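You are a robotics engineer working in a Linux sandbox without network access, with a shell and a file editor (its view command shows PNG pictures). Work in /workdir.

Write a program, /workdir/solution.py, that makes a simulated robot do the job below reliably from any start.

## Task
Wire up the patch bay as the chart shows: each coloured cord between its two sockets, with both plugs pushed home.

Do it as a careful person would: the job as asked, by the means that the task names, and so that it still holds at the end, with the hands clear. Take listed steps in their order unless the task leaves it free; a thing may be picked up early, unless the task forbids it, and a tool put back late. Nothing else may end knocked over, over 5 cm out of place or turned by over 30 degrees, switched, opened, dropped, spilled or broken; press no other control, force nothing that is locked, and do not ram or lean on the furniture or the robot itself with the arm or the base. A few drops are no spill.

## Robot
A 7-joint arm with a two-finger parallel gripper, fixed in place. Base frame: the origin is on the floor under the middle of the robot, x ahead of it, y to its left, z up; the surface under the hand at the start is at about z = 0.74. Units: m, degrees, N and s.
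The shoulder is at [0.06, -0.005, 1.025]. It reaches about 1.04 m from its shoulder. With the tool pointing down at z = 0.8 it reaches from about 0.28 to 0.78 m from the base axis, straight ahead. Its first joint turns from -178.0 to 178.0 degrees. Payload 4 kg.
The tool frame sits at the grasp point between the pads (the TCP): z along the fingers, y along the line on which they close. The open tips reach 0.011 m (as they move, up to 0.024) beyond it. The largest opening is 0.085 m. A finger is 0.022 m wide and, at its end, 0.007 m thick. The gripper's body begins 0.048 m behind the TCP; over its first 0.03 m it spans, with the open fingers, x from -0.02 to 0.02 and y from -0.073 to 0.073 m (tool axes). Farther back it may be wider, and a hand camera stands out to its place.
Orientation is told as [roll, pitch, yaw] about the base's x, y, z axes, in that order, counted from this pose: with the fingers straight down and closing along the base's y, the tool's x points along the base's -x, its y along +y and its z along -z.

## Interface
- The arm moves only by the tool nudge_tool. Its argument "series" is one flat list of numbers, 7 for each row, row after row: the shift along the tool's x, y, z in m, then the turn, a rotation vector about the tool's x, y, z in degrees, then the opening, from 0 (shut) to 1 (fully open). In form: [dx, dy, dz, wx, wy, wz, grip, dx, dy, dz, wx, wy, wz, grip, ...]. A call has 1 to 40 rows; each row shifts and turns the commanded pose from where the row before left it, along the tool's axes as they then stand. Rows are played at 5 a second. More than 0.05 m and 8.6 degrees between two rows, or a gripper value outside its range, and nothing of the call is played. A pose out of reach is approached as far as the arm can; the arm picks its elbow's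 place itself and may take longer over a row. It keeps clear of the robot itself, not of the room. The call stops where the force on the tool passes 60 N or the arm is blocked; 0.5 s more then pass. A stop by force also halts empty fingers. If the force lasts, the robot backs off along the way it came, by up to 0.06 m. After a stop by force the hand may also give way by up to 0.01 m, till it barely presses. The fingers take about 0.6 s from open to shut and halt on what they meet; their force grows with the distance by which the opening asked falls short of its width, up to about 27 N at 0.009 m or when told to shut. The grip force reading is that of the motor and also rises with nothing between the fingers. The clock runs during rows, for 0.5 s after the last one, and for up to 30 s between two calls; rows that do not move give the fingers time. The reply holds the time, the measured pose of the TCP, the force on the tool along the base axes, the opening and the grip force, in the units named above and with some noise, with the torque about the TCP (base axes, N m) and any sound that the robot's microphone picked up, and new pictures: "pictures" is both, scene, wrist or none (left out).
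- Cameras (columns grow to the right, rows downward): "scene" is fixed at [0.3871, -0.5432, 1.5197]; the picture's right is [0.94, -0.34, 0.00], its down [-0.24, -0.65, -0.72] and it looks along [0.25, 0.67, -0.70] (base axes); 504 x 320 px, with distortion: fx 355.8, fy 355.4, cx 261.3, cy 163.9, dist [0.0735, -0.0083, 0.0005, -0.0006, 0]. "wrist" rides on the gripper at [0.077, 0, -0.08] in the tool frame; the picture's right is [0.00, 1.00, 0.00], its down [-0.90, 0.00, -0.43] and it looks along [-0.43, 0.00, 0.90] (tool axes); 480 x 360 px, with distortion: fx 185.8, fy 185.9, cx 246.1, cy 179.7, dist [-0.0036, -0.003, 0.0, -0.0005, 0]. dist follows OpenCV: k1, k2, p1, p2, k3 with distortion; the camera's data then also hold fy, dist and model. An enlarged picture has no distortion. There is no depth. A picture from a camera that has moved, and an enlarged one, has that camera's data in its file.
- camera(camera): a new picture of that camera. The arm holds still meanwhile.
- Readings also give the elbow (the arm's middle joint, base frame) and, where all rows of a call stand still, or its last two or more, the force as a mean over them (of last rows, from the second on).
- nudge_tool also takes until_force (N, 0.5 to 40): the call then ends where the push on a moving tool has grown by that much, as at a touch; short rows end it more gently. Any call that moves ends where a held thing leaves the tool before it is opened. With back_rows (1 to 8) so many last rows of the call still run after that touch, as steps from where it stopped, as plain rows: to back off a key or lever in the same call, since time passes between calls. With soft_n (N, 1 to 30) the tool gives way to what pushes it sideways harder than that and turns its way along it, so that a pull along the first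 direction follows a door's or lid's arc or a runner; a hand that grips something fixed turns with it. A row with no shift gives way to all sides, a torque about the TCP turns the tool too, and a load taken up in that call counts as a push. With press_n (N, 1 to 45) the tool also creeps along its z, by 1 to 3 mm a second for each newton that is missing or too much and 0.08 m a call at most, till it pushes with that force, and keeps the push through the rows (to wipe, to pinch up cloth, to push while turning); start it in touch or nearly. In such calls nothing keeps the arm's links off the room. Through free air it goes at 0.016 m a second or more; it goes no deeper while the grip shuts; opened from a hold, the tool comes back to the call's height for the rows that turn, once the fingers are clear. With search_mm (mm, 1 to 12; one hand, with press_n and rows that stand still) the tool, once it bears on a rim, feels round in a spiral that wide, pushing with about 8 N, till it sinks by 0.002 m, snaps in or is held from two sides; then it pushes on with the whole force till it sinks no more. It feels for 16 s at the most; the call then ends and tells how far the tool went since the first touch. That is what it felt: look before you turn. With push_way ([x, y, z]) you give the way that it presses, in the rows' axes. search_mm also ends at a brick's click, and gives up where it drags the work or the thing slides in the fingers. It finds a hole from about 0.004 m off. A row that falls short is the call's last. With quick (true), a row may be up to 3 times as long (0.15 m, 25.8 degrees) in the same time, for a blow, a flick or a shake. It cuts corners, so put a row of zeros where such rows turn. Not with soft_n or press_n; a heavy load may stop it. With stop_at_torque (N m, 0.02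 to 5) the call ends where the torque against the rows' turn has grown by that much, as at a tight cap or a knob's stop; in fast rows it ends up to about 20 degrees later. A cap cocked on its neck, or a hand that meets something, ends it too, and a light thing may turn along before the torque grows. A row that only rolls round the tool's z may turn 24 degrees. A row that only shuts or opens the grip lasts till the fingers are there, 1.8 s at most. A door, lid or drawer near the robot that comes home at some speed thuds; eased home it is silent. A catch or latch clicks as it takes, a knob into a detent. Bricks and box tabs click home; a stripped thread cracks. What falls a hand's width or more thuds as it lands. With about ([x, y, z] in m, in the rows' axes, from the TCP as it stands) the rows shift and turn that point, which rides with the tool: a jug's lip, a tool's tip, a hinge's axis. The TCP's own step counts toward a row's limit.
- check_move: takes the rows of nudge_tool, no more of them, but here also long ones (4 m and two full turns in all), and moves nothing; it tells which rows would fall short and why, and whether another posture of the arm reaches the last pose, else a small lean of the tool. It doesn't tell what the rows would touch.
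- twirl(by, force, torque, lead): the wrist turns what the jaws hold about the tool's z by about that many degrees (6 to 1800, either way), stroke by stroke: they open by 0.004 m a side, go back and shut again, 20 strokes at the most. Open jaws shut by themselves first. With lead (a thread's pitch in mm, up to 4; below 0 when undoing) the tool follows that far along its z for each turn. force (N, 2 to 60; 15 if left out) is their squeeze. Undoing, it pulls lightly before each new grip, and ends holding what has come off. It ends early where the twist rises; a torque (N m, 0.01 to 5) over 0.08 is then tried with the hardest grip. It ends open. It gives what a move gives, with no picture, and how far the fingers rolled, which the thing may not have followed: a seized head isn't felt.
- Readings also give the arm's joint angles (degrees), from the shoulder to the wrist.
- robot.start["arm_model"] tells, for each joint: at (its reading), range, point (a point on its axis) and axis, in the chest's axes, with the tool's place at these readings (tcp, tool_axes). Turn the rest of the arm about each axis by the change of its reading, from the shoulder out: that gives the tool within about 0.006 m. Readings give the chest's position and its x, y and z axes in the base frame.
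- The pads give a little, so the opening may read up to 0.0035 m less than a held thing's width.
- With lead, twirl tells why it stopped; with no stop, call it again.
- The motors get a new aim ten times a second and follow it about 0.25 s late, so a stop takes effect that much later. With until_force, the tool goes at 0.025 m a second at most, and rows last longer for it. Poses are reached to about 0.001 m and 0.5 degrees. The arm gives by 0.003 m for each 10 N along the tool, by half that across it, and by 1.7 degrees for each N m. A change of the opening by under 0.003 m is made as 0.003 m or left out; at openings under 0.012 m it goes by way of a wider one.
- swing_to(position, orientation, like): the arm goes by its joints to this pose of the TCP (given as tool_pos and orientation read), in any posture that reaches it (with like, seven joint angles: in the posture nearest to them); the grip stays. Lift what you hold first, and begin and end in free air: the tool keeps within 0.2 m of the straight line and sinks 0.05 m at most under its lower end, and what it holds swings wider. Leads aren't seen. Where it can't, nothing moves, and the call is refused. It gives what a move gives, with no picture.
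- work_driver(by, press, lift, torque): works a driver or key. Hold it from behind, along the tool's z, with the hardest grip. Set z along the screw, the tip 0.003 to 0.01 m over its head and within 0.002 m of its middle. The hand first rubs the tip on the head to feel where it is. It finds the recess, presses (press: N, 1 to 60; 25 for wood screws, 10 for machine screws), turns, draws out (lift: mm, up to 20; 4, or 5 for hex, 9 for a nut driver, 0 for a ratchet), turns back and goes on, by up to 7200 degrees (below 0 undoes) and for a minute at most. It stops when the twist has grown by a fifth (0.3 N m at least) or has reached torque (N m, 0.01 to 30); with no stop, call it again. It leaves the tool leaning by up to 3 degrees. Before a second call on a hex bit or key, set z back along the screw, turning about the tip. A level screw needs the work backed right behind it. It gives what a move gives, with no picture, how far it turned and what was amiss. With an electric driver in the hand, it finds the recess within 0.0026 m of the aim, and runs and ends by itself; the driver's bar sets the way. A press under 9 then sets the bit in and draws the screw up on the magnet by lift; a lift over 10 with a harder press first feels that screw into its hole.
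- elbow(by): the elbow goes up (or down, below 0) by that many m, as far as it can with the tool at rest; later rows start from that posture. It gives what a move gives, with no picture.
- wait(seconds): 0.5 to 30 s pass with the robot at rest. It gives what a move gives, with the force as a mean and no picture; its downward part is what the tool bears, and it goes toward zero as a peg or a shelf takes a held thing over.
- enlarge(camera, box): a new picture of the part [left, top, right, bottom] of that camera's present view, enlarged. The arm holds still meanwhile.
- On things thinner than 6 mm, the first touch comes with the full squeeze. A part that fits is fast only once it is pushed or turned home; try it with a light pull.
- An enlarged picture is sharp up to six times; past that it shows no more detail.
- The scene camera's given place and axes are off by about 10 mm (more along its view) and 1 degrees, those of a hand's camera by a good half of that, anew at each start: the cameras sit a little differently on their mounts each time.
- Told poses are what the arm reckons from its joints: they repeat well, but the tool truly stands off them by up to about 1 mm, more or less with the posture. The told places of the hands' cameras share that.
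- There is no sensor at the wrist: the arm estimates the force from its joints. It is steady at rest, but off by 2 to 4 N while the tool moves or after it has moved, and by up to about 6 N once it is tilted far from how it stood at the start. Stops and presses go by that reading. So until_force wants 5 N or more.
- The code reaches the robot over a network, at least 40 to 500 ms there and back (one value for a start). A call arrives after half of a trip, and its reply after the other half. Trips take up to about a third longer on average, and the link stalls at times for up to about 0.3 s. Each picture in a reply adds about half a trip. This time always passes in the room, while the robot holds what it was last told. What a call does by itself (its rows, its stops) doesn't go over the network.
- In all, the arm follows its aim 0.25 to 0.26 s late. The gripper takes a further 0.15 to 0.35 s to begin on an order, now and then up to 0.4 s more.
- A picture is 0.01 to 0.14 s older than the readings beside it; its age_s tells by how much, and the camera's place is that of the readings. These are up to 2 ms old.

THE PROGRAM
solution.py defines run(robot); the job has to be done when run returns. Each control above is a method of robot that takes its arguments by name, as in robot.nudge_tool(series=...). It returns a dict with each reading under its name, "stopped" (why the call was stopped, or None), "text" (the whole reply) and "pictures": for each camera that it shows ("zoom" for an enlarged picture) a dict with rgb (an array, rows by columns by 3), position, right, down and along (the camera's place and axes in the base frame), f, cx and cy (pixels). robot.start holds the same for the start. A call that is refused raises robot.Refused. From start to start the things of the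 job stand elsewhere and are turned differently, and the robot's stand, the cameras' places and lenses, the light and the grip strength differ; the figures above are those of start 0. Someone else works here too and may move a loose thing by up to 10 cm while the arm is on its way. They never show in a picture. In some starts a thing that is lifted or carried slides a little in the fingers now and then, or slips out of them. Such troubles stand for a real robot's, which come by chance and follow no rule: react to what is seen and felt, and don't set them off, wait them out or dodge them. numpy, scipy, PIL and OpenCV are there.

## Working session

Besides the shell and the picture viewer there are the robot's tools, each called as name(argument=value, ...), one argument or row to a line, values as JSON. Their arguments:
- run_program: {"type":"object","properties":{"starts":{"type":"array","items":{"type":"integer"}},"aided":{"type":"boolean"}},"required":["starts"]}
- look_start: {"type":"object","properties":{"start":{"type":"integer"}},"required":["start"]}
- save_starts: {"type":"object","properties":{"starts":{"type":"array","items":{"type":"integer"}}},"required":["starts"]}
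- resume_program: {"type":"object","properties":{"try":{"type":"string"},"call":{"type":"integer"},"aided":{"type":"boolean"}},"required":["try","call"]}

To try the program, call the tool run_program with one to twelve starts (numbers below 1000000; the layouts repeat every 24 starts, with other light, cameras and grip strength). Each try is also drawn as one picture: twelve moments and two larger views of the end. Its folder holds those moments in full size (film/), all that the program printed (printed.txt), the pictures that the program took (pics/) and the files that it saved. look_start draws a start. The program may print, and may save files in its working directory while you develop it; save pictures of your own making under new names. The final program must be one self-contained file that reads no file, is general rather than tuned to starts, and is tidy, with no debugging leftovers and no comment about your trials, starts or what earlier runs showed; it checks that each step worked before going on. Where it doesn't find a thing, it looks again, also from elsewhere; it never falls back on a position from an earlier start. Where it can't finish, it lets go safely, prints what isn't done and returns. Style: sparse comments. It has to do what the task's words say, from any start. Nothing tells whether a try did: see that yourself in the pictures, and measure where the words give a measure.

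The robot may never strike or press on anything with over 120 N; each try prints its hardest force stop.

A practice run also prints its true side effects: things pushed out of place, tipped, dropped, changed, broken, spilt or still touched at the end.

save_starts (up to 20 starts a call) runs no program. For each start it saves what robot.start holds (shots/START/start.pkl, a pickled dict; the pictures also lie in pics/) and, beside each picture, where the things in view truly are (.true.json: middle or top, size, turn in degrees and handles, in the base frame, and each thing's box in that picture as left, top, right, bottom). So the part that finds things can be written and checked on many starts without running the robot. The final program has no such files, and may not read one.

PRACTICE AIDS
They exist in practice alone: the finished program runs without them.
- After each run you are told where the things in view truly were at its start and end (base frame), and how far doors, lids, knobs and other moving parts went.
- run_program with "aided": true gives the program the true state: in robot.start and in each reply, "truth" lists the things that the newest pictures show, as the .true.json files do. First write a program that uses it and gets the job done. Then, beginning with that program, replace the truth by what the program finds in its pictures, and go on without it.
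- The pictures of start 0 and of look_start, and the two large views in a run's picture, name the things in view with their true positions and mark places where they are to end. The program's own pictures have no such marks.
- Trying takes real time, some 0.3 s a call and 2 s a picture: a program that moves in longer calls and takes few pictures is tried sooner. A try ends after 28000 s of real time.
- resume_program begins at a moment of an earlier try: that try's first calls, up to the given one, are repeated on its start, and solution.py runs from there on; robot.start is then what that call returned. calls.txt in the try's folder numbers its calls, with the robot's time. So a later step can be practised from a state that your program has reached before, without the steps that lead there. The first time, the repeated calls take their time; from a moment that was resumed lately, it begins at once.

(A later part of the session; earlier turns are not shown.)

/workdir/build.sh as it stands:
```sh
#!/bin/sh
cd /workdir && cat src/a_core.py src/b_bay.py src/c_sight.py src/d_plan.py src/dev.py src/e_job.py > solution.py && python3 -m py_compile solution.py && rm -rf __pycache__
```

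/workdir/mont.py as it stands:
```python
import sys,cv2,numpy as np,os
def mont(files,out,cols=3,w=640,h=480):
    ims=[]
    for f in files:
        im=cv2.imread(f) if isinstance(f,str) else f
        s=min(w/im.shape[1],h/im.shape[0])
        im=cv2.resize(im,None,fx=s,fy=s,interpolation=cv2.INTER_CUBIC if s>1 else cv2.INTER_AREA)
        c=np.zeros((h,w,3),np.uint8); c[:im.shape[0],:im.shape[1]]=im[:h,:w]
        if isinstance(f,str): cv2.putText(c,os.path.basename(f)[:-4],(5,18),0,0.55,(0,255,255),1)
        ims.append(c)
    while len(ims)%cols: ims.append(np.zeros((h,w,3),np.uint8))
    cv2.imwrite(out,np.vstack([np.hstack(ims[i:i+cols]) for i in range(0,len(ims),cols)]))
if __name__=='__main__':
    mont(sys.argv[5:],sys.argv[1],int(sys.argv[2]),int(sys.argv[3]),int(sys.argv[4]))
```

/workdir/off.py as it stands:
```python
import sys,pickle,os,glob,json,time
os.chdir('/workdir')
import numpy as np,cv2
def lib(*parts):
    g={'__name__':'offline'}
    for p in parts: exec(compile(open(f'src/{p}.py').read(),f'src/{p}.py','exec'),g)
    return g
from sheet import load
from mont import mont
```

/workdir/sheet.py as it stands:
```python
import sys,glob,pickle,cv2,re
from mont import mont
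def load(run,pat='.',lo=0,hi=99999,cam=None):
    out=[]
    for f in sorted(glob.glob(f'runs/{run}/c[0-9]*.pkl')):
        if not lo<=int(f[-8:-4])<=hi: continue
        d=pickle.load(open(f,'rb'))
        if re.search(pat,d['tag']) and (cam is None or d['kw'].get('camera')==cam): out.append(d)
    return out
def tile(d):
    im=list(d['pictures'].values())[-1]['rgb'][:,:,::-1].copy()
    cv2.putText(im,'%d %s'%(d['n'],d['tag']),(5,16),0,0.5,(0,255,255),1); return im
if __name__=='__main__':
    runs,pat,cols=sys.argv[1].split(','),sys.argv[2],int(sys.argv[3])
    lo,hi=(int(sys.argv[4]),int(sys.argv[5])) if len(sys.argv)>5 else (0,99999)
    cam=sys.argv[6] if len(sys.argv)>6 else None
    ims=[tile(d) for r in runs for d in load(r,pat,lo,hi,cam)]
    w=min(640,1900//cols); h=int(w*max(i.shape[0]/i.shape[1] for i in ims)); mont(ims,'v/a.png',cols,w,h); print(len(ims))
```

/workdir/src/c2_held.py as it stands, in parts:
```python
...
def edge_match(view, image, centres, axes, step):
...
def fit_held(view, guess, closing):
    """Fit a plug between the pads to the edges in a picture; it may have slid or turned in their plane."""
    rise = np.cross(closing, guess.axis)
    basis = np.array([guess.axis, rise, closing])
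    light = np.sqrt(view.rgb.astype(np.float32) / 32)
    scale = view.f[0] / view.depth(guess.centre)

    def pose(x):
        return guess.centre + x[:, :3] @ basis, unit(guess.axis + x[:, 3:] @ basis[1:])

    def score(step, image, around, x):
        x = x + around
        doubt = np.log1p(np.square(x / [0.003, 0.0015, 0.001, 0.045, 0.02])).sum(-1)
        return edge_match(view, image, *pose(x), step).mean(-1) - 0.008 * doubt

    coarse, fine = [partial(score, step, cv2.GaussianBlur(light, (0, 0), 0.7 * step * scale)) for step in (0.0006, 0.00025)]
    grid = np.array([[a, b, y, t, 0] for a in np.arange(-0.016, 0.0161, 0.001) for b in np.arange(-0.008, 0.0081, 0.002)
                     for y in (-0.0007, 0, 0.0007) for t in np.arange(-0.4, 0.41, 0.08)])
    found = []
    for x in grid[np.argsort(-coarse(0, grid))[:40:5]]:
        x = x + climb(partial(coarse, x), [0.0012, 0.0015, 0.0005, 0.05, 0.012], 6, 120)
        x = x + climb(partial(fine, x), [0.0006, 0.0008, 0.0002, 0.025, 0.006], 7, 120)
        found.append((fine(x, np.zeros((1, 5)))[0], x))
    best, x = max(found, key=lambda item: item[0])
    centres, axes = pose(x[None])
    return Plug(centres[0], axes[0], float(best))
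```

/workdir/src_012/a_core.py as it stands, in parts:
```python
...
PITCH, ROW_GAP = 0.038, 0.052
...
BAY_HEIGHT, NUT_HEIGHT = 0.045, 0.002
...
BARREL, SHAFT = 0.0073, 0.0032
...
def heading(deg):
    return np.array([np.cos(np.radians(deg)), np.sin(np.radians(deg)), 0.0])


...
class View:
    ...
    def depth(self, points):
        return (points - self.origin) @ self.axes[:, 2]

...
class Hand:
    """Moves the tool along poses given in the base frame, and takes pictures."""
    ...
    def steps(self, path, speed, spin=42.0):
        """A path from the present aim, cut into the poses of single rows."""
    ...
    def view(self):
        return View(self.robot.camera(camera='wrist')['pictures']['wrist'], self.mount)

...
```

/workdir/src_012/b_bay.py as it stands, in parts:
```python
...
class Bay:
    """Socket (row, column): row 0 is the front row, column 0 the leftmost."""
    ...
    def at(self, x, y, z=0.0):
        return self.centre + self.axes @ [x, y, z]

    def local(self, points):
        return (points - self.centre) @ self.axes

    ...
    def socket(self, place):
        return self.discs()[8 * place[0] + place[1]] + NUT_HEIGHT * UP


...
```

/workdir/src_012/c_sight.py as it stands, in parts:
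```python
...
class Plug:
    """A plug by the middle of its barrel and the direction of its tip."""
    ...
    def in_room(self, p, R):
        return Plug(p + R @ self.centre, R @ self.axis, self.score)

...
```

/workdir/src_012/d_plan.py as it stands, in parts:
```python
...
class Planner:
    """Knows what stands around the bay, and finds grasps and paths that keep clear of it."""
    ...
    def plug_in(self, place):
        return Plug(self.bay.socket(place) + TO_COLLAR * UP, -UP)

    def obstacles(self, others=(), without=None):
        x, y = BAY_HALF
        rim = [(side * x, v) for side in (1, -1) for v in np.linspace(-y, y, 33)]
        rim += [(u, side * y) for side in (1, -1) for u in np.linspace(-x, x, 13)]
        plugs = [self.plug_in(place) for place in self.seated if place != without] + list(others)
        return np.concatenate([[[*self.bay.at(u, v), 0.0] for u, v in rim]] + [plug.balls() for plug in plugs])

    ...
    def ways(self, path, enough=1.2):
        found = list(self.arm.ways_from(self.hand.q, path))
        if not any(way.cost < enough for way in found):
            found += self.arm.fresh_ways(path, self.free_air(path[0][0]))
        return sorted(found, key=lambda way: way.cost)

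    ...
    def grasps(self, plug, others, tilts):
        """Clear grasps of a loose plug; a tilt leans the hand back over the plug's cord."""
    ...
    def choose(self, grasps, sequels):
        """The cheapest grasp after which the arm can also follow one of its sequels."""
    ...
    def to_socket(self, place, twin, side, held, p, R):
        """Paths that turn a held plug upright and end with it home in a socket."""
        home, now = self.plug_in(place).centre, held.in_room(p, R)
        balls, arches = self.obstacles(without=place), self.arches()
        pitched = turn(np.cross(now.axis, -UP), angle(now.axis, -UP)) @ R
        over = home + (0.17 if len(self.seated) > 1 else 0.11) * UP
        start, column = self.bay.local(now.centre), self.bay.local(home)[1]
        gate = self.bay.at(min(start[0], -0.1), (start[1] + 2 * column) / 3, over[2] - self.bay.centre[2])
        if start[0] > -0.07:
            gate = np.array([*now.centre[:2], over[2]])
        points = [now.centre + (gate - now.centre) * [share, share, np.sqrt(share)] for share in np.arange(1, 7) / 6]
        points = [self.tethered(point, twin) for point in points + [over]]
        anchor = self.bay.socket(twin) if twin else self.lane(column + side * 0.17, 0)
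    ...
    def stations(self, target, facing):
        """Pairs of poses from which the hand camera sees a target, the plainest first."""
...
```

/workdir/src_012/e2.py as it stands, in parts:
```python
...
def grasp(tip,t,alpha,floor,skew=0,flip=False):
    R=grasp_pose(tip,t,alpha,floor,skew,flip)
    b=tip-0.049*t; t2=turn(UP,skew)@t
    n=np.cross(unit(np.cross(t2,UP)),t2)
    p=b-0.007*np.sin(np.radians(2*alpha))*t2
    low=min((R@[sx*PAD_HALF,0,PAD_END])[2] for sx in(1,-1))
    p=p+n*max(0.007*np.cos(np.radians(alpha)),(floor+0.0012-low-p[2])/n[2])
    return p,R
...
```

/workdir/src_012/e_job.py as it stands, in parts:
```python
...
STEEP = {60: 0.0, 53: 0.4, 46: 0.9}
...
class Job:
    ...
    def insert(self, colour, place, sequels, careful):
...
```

```bash
cd /workdir && python3 - <<'E'
s=open('src/c2_held.py').read()
old=s[s.index("    best, x = max(found"):]
new='''    centres, axes = pose(max(found, key=lambda item: item[0])[1][None])
    edges = edge_match(view, images[1], centres, axes, steps[1])[0]
    return Plug(centres[0], axes[0], float(min(edges.mean(), *edges[1:3])))
'''
s=s.replace(old,new)
s=s.replace("""    coarse, fine = [partial(score, step, cv2.GaussianBlur(light, (0, 0), 0.7 * step * scale)) for step in (0.0006, 0.00025)]
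""","""    coarse, fine = [partial(score, *level) for level in zip(steps, images)]
""")
s=s.replace("""    scale = view.f[0] / view.depth(guess.centre)
""","""    steps = 0.0006, 0.00025
    images = [cv2.GaussianBlur(light, (0, 0), 0.7 * step * view.f[0] / view.depth(guess.centre)) for step in steps]
""")
open('src/c2_held.py','w').write(s)
s=open('src/d_plan.py').read()
s=s.replace('''        home, now = self.plug_in(place).centre, held.in_room(p, R)
        balls, arches = self.obstacles(without=place), self.arches()
''','''        if held.axis[0] < 0:
            return []
        home, now = self.plug_in(place).centre, held.in_room(p, R)
        balls, arches = self.obstacles(without=place), self.arches()
''')
open('src/d_plan.py','w').write(s)
E
cat > t_map.py <<'E'
from off import *
L=lib('a_core','b_bay','c_sight','d_plan','dev','e_job'); globals().update(L)
class R0: start=pickle.load(open('shots/0/start.pkl','rb'))
bx,by=float(sys.argv[1]),float(sys.argv[2])
for n,f in ((3,4),(4,2)):
    sd=1 if f<n else -1
    print('bay',bx,by,'near',n,'far',f,'side',sd,' headings 75 90 105 120 135 150 165')
    for x in (-0.19,-0.165,-0.14,-0.115,-0.095):
        row=[]
        for hd in (75,90,105,120,135,150,165):
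            h=Hand(R0); bay=Bay([bx,by,0.785],0); P=Planner(h,bay)
            P.seated={(0,0):'a',(1,1):'a',(0,2):'b',(1,0):'b',(0,5):'d',(1,3):'d',(0,n):'c'}
            y=bay.local(bay.socket((0,n)))[1]
            plug=Plug(bay.at(x,y+sd*0.13,BARREL-BAY_HEIGHT),heading(sd*hd))
            st=P.stations(plug.centre,90*sd)
            opts=[(cost+way.cost,way) for cost,poses in st[:5] for way in P.ways(poses)[:1]]
            if opts: w=min(opts,key=lambda o:o[0])[1]; h.q=w.end; h.p,h.R=w.poses[-1]
            pl=P.choose(list(P.grasps(plug,[],STEEP)),partial(P.to_socket,(1,f),(0,n),sd))
            row.append('%.1f/%.1f'%(pl.cost,pl.grasp.cost) if pl else '   -   ')
        print('  x',x,' '.join(row),flush=True)
E
(python3 t_map.py 0.58 0.22 > /tmp/m1.txt &) ; time python3 t_map.py 0.63 0.04; sleep 20; cat /tmp/m1.txt; grep -h -A12 "== red (1, 0)" runs/0{06,07,08,12}_*/log.txt | grep "^pair" | cut -c1-60
```

```text
bay 0.63 0.04 near 3 far 4 side -1  headings 75 90 105 120 135 150 165
  x -0.19 1.5/0.8 1.2/0.3 0.7/0.0 0.9/0.0 1.3/0.5 1.7/0.8 2.7/1.2
  x -0.165 1.1/0.5 0.7/0.0 0.7/0.0 1.0/0.3 1.3/0.5 2.0/1.2 2.8/1.7
  x -0.14 0.9/0.3 0.6/0.0 0.9/0.3 1.3/0.8 2.7/2.0    -       -   
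  x -0.115 0.6/0.0 1.3/0.7 1.4/0.8    -       -       -       -   
  x -0.095 2.5/0.5 2.7/1.7    -       -       -       -       -   
bay 0.63 0.04 near 4 far 2 side 1  headings 75 90 105 120 135 150 165
  x -0.19 1.4/0.3 1.1/0.0 1.2/0.0 1.4/0.0 1.8/0.5 2.1/0.8 2.8/1.2
  x -0.165 1.4/0.3 1.1/0.0 1.2/0.0 1.5/0.3 1.8/0.5 2.6/1.2 3.2/1.5
  x -0.14 1.4/0.3 1.1/0.0 1.4/0.3 1.9/0.8 3.8/2.0    -       -   
  x -0.115 1.2/0.0 1.9/0.7 2.0/0.8    -       -       -       -   
  x -0.095 4.4/1.4 3.6/0.8    -       -       -       -       -   
bay 0.58 0.22 near 3 far 4 side -1  headings 75 90 105 120 135 150 165
  x -0.19 1.3/0.3 0.8/0.0 1.2/0.3 1.6/0.9 2.1/1.2 2.8/1.7 3.8/1.7
  x -0.165 1.7/0.3 1.2/0.0 1.7/0.3 1.9/0.8 2.6/1.7 3.6/1.7    -   
  x -0.14 0.9/0.3 0.7/0.0 1.1/0.5 1.4/0.8 2.7/2.0    -       -   
  x -0.115 0.6/0.0 1.2/0.5 1.4/0.8    -       -       -       -   
  x -0.095 1.7/0.9 1.5/0.8    -       -       -       -       -   
bay 0.58 0.22 near 4 far 2 side 1  headings 75 90 105 120 135 150 165
  x -0.19 4.1/1.2 3.4/0.5 3.1/0.3 2.8/0.0 3.4/0.5 3.6/0.8 4.2/0.9
  x -0.165 3.4/0.5 3.0/0.0 2.9/0.0 3.1/0.3 3.4/0.5 4.0/1.2 4.3/1.5
  x -0.14 3.4/0.5 2.9/0.0 3.1/0.3 3.6/0.8 4.9/2.0    -       -   
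  x -0.115 4.2/0.4 4.5/0.7 4.9/1.2    -       -       -       -   
  x -0.095 5.3/0.5 5.0/1.2    -       -       -       -       -   
pair 0.92[-124, -123, 7]-95/0  err [0.3, 0.5, -0.4] 1 (true 
pair 0.94[-126, -129, 7]-89/0  err [-0.5, -0.8, -0.5] 0 (tru
pair 0.93[-156, -79, 9]-155/-5  err [-0.9, 6.0, -3.3] 23 (tr
pair 0.92[-103, 237, 7]91/0  err [0.1, -0.5, 0.3] 0 (true sl
pair 0.91[-103, 235, 7]93/0  err [-2.3, -0.1, -0.2] 0 (true 
pair 0.90[-105, 206, 7]149/0  err [-1.2, -4.5, -1.0] 20 (tru
pair 0.91[-106, 206, 7]154/0  err [-0.9, -5.5, -0.0] 25 (tru
pair 0.91[-108, 206, 7]155/0  err [-1.3, -4.4, -0.3] 23 (tru
pair 0.91[-112, 205, 7]157/0  err [-0.8, -3.2, 1.1] 16 (true
pair 0.88[-153, 230, 7]145/0  err [-0.8, -1.9, 0.9] 11 (true
pair 0.94[-114, 242, 7]102/0  err [-0.4, 0.2, -0.2] 0 (true 
real	0m38.938s
user	0m38.675s
sys	0m0.072s
grep: runs/006_*/log.txt: No such file or directory
```

```bash
cd /workdir && for r in runs/007_* runs/008_* runs/012_*; do echo $r; grep -A14 "== red (1, 0)" $r/log.txt | grep -E "^(pair|plan|above|==)" | cut -c1-150; done; grep -h "^pair" runs/012_*/log.txt | grep err | awk '{for(i=1;i<=NF;i++) if($i=="(true") print $(i-1)}' | sort -n | tr '\n' ' '
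```

```text
runs/007_start0
runs/007_start14
runs/007_start23
runs/007_start9
runs/008_start0
== red (1, 0) twin (0, 2) laid False
pair 0.92[-124, -123, 7]-95/0  err [0.3, 0.5, -0.4] 1 (true slope 0)
plan 12 (np.float64(1.93), np.float64(0.55), array([-0.0071,  0.    ,  0.0194]), array([0.5 , 0.  , 0.87]), True)
above 0.92[-124, -123, 7]-95/0 [-0.3  0.2  0. ]  err [0.1, 0.7, -0.4] 0 (true slope 0)
runs/008_start14
== red (1, 0) twin (0, 2) laid False
pair 0.94[-126, -129, 7]-89/0  err [-0.5, -0.8, -0.5] 0 (true slope 0)
plan 12 (np.float64(1.95), np.float64(0.55), array([-0.0071, -0.    ,  0.0194]), array([ 0.5 , -0.  ,  0.87]), True)
runs/008_start23
runs/008_start4
== red (1, 0) twin (0, 2) laid False
pair 0.93[-156, -79, 9]-155/-5  err [-0.9, 6.0, -3.3] 23 (true slope -11)
plan 9 (np.float64(1.46), np.float64(0.9), array([-0.0051,  0.    ,  0.0182]), array([ 0.6, -0. ,  0.8]), False)
above 0.94[-156, -80, 9]-156/-5 [ 0.5 -0.7  0. ]  err [-0.4, 5.3, -3.3] 22 (true slope -11)
runs/012_start0
== red (1, 0) twin (0, 2) laid False
pair 0.92[-103, 237, 7]91/0  err [0.1, -0.5, 0.3] 0 (true slope 0)
plan 12 (1.31, 0.52, [-0.006, -0.0, 0.0195], [0.6, -0.0, 0.8], False)
above 0.93[-103, 237, 7]91/0 [ 0.3 -0.1  0. ]  err [0.4, -0.5, 0.3] 1 (true slope 0)
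runs/012_start19
== red (1, 0) twin (0, 2) laid False
pair 0.91[-103, 235, 7]93/0  err [-2.3, -0.1, -0.2] 0 (true slope 0)
plan 11 (2.02, 0.7, [0.006, -0.0, 0.0195], [-0.6, -0.0, 0.8], False)
above 0.52[-103, 232, 7]98/0 [-0.3 -3.9  0. ]  err [-2.6, -4.0, -0.2] 6 (true slope 0)
runs/012_start23
== red (1, 0) twin (0, 2) laid False
pair 0.90[-105, 206, 7]149/0  err [-1.2, -4.5, -1.0] 20 (true slope 13)
plan 0 None
plan 68 (0.67, 0.0, [0.0017, 0.0, 0.0172], [1.0, -0.0, 0.0], False)
== red (1, 0) twin (0, 2) laid False
pair 0.91[-106, 206, 7]154/0  err [-0.9, -5.5, -0.0] 25 (true slope 13)
plan 0 None
plan 70 (0.88, 0.0, [-0.0017, -0.0, 0.0172], [-1.0, 0.0, 0.0], False)
== red (1, 0) twin (0, 2) laid False
pair 0.91[-108, 206, 7]155/0  err [-1.3, -4.4, -0.3] 23 (true slope 12)
plan 0 None
plan 70 (0.92, 0.2, [-0.0001, -0.0, 0.0207], [0.94, 0.0, 0.34], False)
== red (1, 0) twin (0, 2) laid False
pair 0.91[-112, 205, 7]157/0  err [-0.8, -3.2, 1.1] 16 (true slope 9)
plan 0 None
plan 73 (0.93, 0.2, [0.0029, -0.0, 0.0197], [0.94, -0.0, -0.34], False)
== red (1, 0) twin (0, 2) laid True
pair 0.88[-153, 230, 7]145/0  err [-0.8, -1.9, 0.9] 11 (true slope 4)
plan 15 (1.5, 1.15, [-0.006, -0.0, 0.0195], [0.6, -0.0, 0.8], False)
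above 0.94[-151, 230, 7]147/0 [ 2.2 -0.2  0. ]  err [1.4, -2.1, 0.9] 10 (true slope 4)
runs/012_start4
== red (1, 0) twin (0, 2) laid False
pair 0.94[-114, 242, 7]102/0  err [-0.4, 0.2, -0.2] 0 (true slope 0)
plan 14 (1.19, 0.75, [-0.0065, 0.0, 0.0185], [0.5, 0.0, 0.87], False)
above 0.92[-113, 241, 7]102/0 [ 0.5 -0.6  0. ]  err [0.1, -0.4, -0.2] 0 (true slope 0)
0 0 0 0 0 0 0 0 0 0 0 0 0 1 1 1 1 1 1 1 1 1 1 1 3 4 4 4 4 5 5 6 7 8 8 8 8 9 9 10 10 10 10 11 11 11 12 15 16 19 19 20 23 23 24 25 27 34 38 39 43 45 45 46 48 52 53 53 57 57 61 62 63 67 72 80 81 
```

```bash
cd /workdir && cat > /tmp/lay.py <<'E'
import sys; sys.path.insert(0,'/workdir')
from off import *
g=lib('a_core','b_bay','c_sight','d_plan','dev'); globals().update({k:v for k,v in g.items() if k[0]!='_'})
chart=dict(red=(2,0),blue=(0,1),green=(4,2),yellow=(5,3),white=(3,4),orange=(1,5),purple=(7,6),pink=(6,7))
for run in sys.argv[1].split(','):
    ds=load(run,'^(pair|wide|held|scene laid|scene in)')
    colour=None; after=None
    for d in ds:
        tag=d['tag']
        if not tag.startswith('scene'): colour=tag.split()[1]
        if tag.startswith('scene'): after=tag; shown=False
        if after and not shown and not tag.startswith('held'):
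            bay=Bay(*d['ctx']['bay']); n,f=chart[colour]; y=(3.5-n)*PITCH; sd=1 if f<n else -1
            ts=[t for t in d['truth'] or [] if t['name']==colour+' jack plug']
            ts=[t for t in ts if bay.local(np.array(t['centre']))[0]<-0.05]
            if len(ts)==(2 if after=='scene laid' and (0,n) not in d['ctx']['seated'] else 1):
                print(run[4:],d['n'],colour.ljust(7),after,'A in' if (0,n) in d['ctx']['seated'] else '    ',sorted((int(1000*sd*(l[1]-y)),int(1000*l[0]),int(1000*l[2]+45),int((sd*(t['yaw']+90))%180),int(t['tilt'])) for t in ts for l in [bay.local(np.array(t['centre']))])); shown=True
E
python3 /tmp/lay.py 012_start0,012_start4,012_start19,012_start23
```

```text
start0 41 red     scene laid      [(-139, -161, 6, 91, 89), (192, -126, 6, 59, 90)]
start0 66 red     scene in A in [(194, -103, 6, 92, 90)]
start0 205 green   scene in      [(253, -57, 15, 90, 90)]
start0 219 green   scene laid      [(-135, -161, 6, 97, 89), (214, -176, 6, 82, 90)]
start0 243 green   scene in A in [(151, -114, 13, 55, 70)]
start0 272 green   scene laid A in [(182, -170, 6, 160, 83)]
start0 394 white   scene laid      [(-141, -168, 6, 91, 88), (215, -185, 6, 106, 90)]
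start0 416 white   scene in A in [(86, -98, 19, 40, 60)]
start0 446 orange  scene in      [(342, -53, 15, 91, 90)]
start0 460 orange  scene laid      [(-142, -166, 6, 97, 88), (212, -187, 6, 111, 90)]
start0 482 orange  scene in A in [(-21, -146, 16, 56, 65)]
start0 526 purple  scene laid      [(-140, -161, 6, 91, 88), (206, -157, 6, 73, 90)]
start0 551 purple  scene in A in [(146, -97, 17, 28, 63)]
start4 45 red     scene laid      [(-136, -160, 7, 119, 90), (185, -144, 7, 60, 90)]
start4 74 red     scene in A in [(197, -116, 7, 102, 90)]
start4 180 green   scene laid      [(-140, -161, 7, 93, 89), (211, -159, 7, 78, 90)]
start4 202 green   scene in A in [(129, -98, 19, 4, 62)]
start4 342 white   scene laid      [(-139, -168, 7, 92, 88), (215, -185, 7, 105, 90)]
start4 364 white   scene in A in [(85, -100, 20, 48, 60)]
start4 405 orange  scene laid      [(-140, -160, 7, 95, 89), (206, -151, 7, 71, 90)]
start4 428 orange  scene in A in [(136, -100, 18, 31, 63)]
start4 469 purple  scene laid      [(-139, -159, 7, 90, 88), (208, -150, 7, 75, 90)]
start4 491 purple  scene in A in [(130, -98, 18, 29, 63)]
start19 42 red     scene laid      [(-141, -162, 7, 92, 89), (191, -124, 7, 60, 90)]
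start19 64 red     scene in A in [(191, -101, 7, 93, 90)]
start19 156 green   scene in      [(263, -56, 16, 90, 90)]
start19 170 green   scene laid      [(-139, -162, 7, 93, 89), (219, -168, 7, 83, 90)]
start19 192 green   scene in A in [(140, -109, 17, 44, 64)]
start19 317 white   scene laid      [(-143, -167, 7, 103, 83), (198, -169, 7, 111, 90)]
start19 344 white   scene in A in [(96, -97, 20, 52, 60)]
start19 370 orange  scene in      [(352, -67, 16, 90, 90)]
start19 384 orange  scene laid      [(-144, -173, 7, 83, 90), (187, -181, 7, 117, 90)]
start19 408 orange  scene in A in [(4, -123, 19, 170, 61)]
start19 449 purple  scene laid      [(-139, -161, 7, 89, 88), (213, -160, 7, 80, 90)]
start19 471 purple  scene in A in [(129, -102, 19, 167, 61)]
start23 42 red     scene laid      [(-145, -174, 7, 82, 89), (193, -163, 7, 104, 90)]
start23 65 red     scene in A in [(156, -116, 11, 165, 77)]
start23 122 red     scene laid A in [(179, -164, 7, 156, 86)]
start23 211 green   scene in      [(252, -73, 16, 91, 90)]
start23 225 green   scene laid      [(-138, -162, 7, 89, 89), (217, -171, 7, 78, 90)]
start23 247 green   scene in A in [(131, -108, 19, 0, 61)]
start23 381 white   scene laid      [(-141, -168, 7, 92, 88), (203, -186, 7, 112, 90)]
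start23 409 white   scene in A in [(92, -106, 20, 51, 60)]
start23 455 orange  scene laid      [(-142, -167, 7, 94, 88), (205, -168, 7, 111, 90)]
start23 478 orange  scene in A in [(100, -97, 19, 91, 60)]
start23 568 orange  scene laid A in [(181, -199, 7, 138, 90)]
start23 606 purple  scene laid      [(-136, -160, 7, 90, 88), (201, -149, 7, 66, 90)]
start23 630 purple  scene in A in [(133, -100, 18, 18, 63)]
start23 648 purple  scene laid A in [(181, -172, 8, 67, 82)]
```

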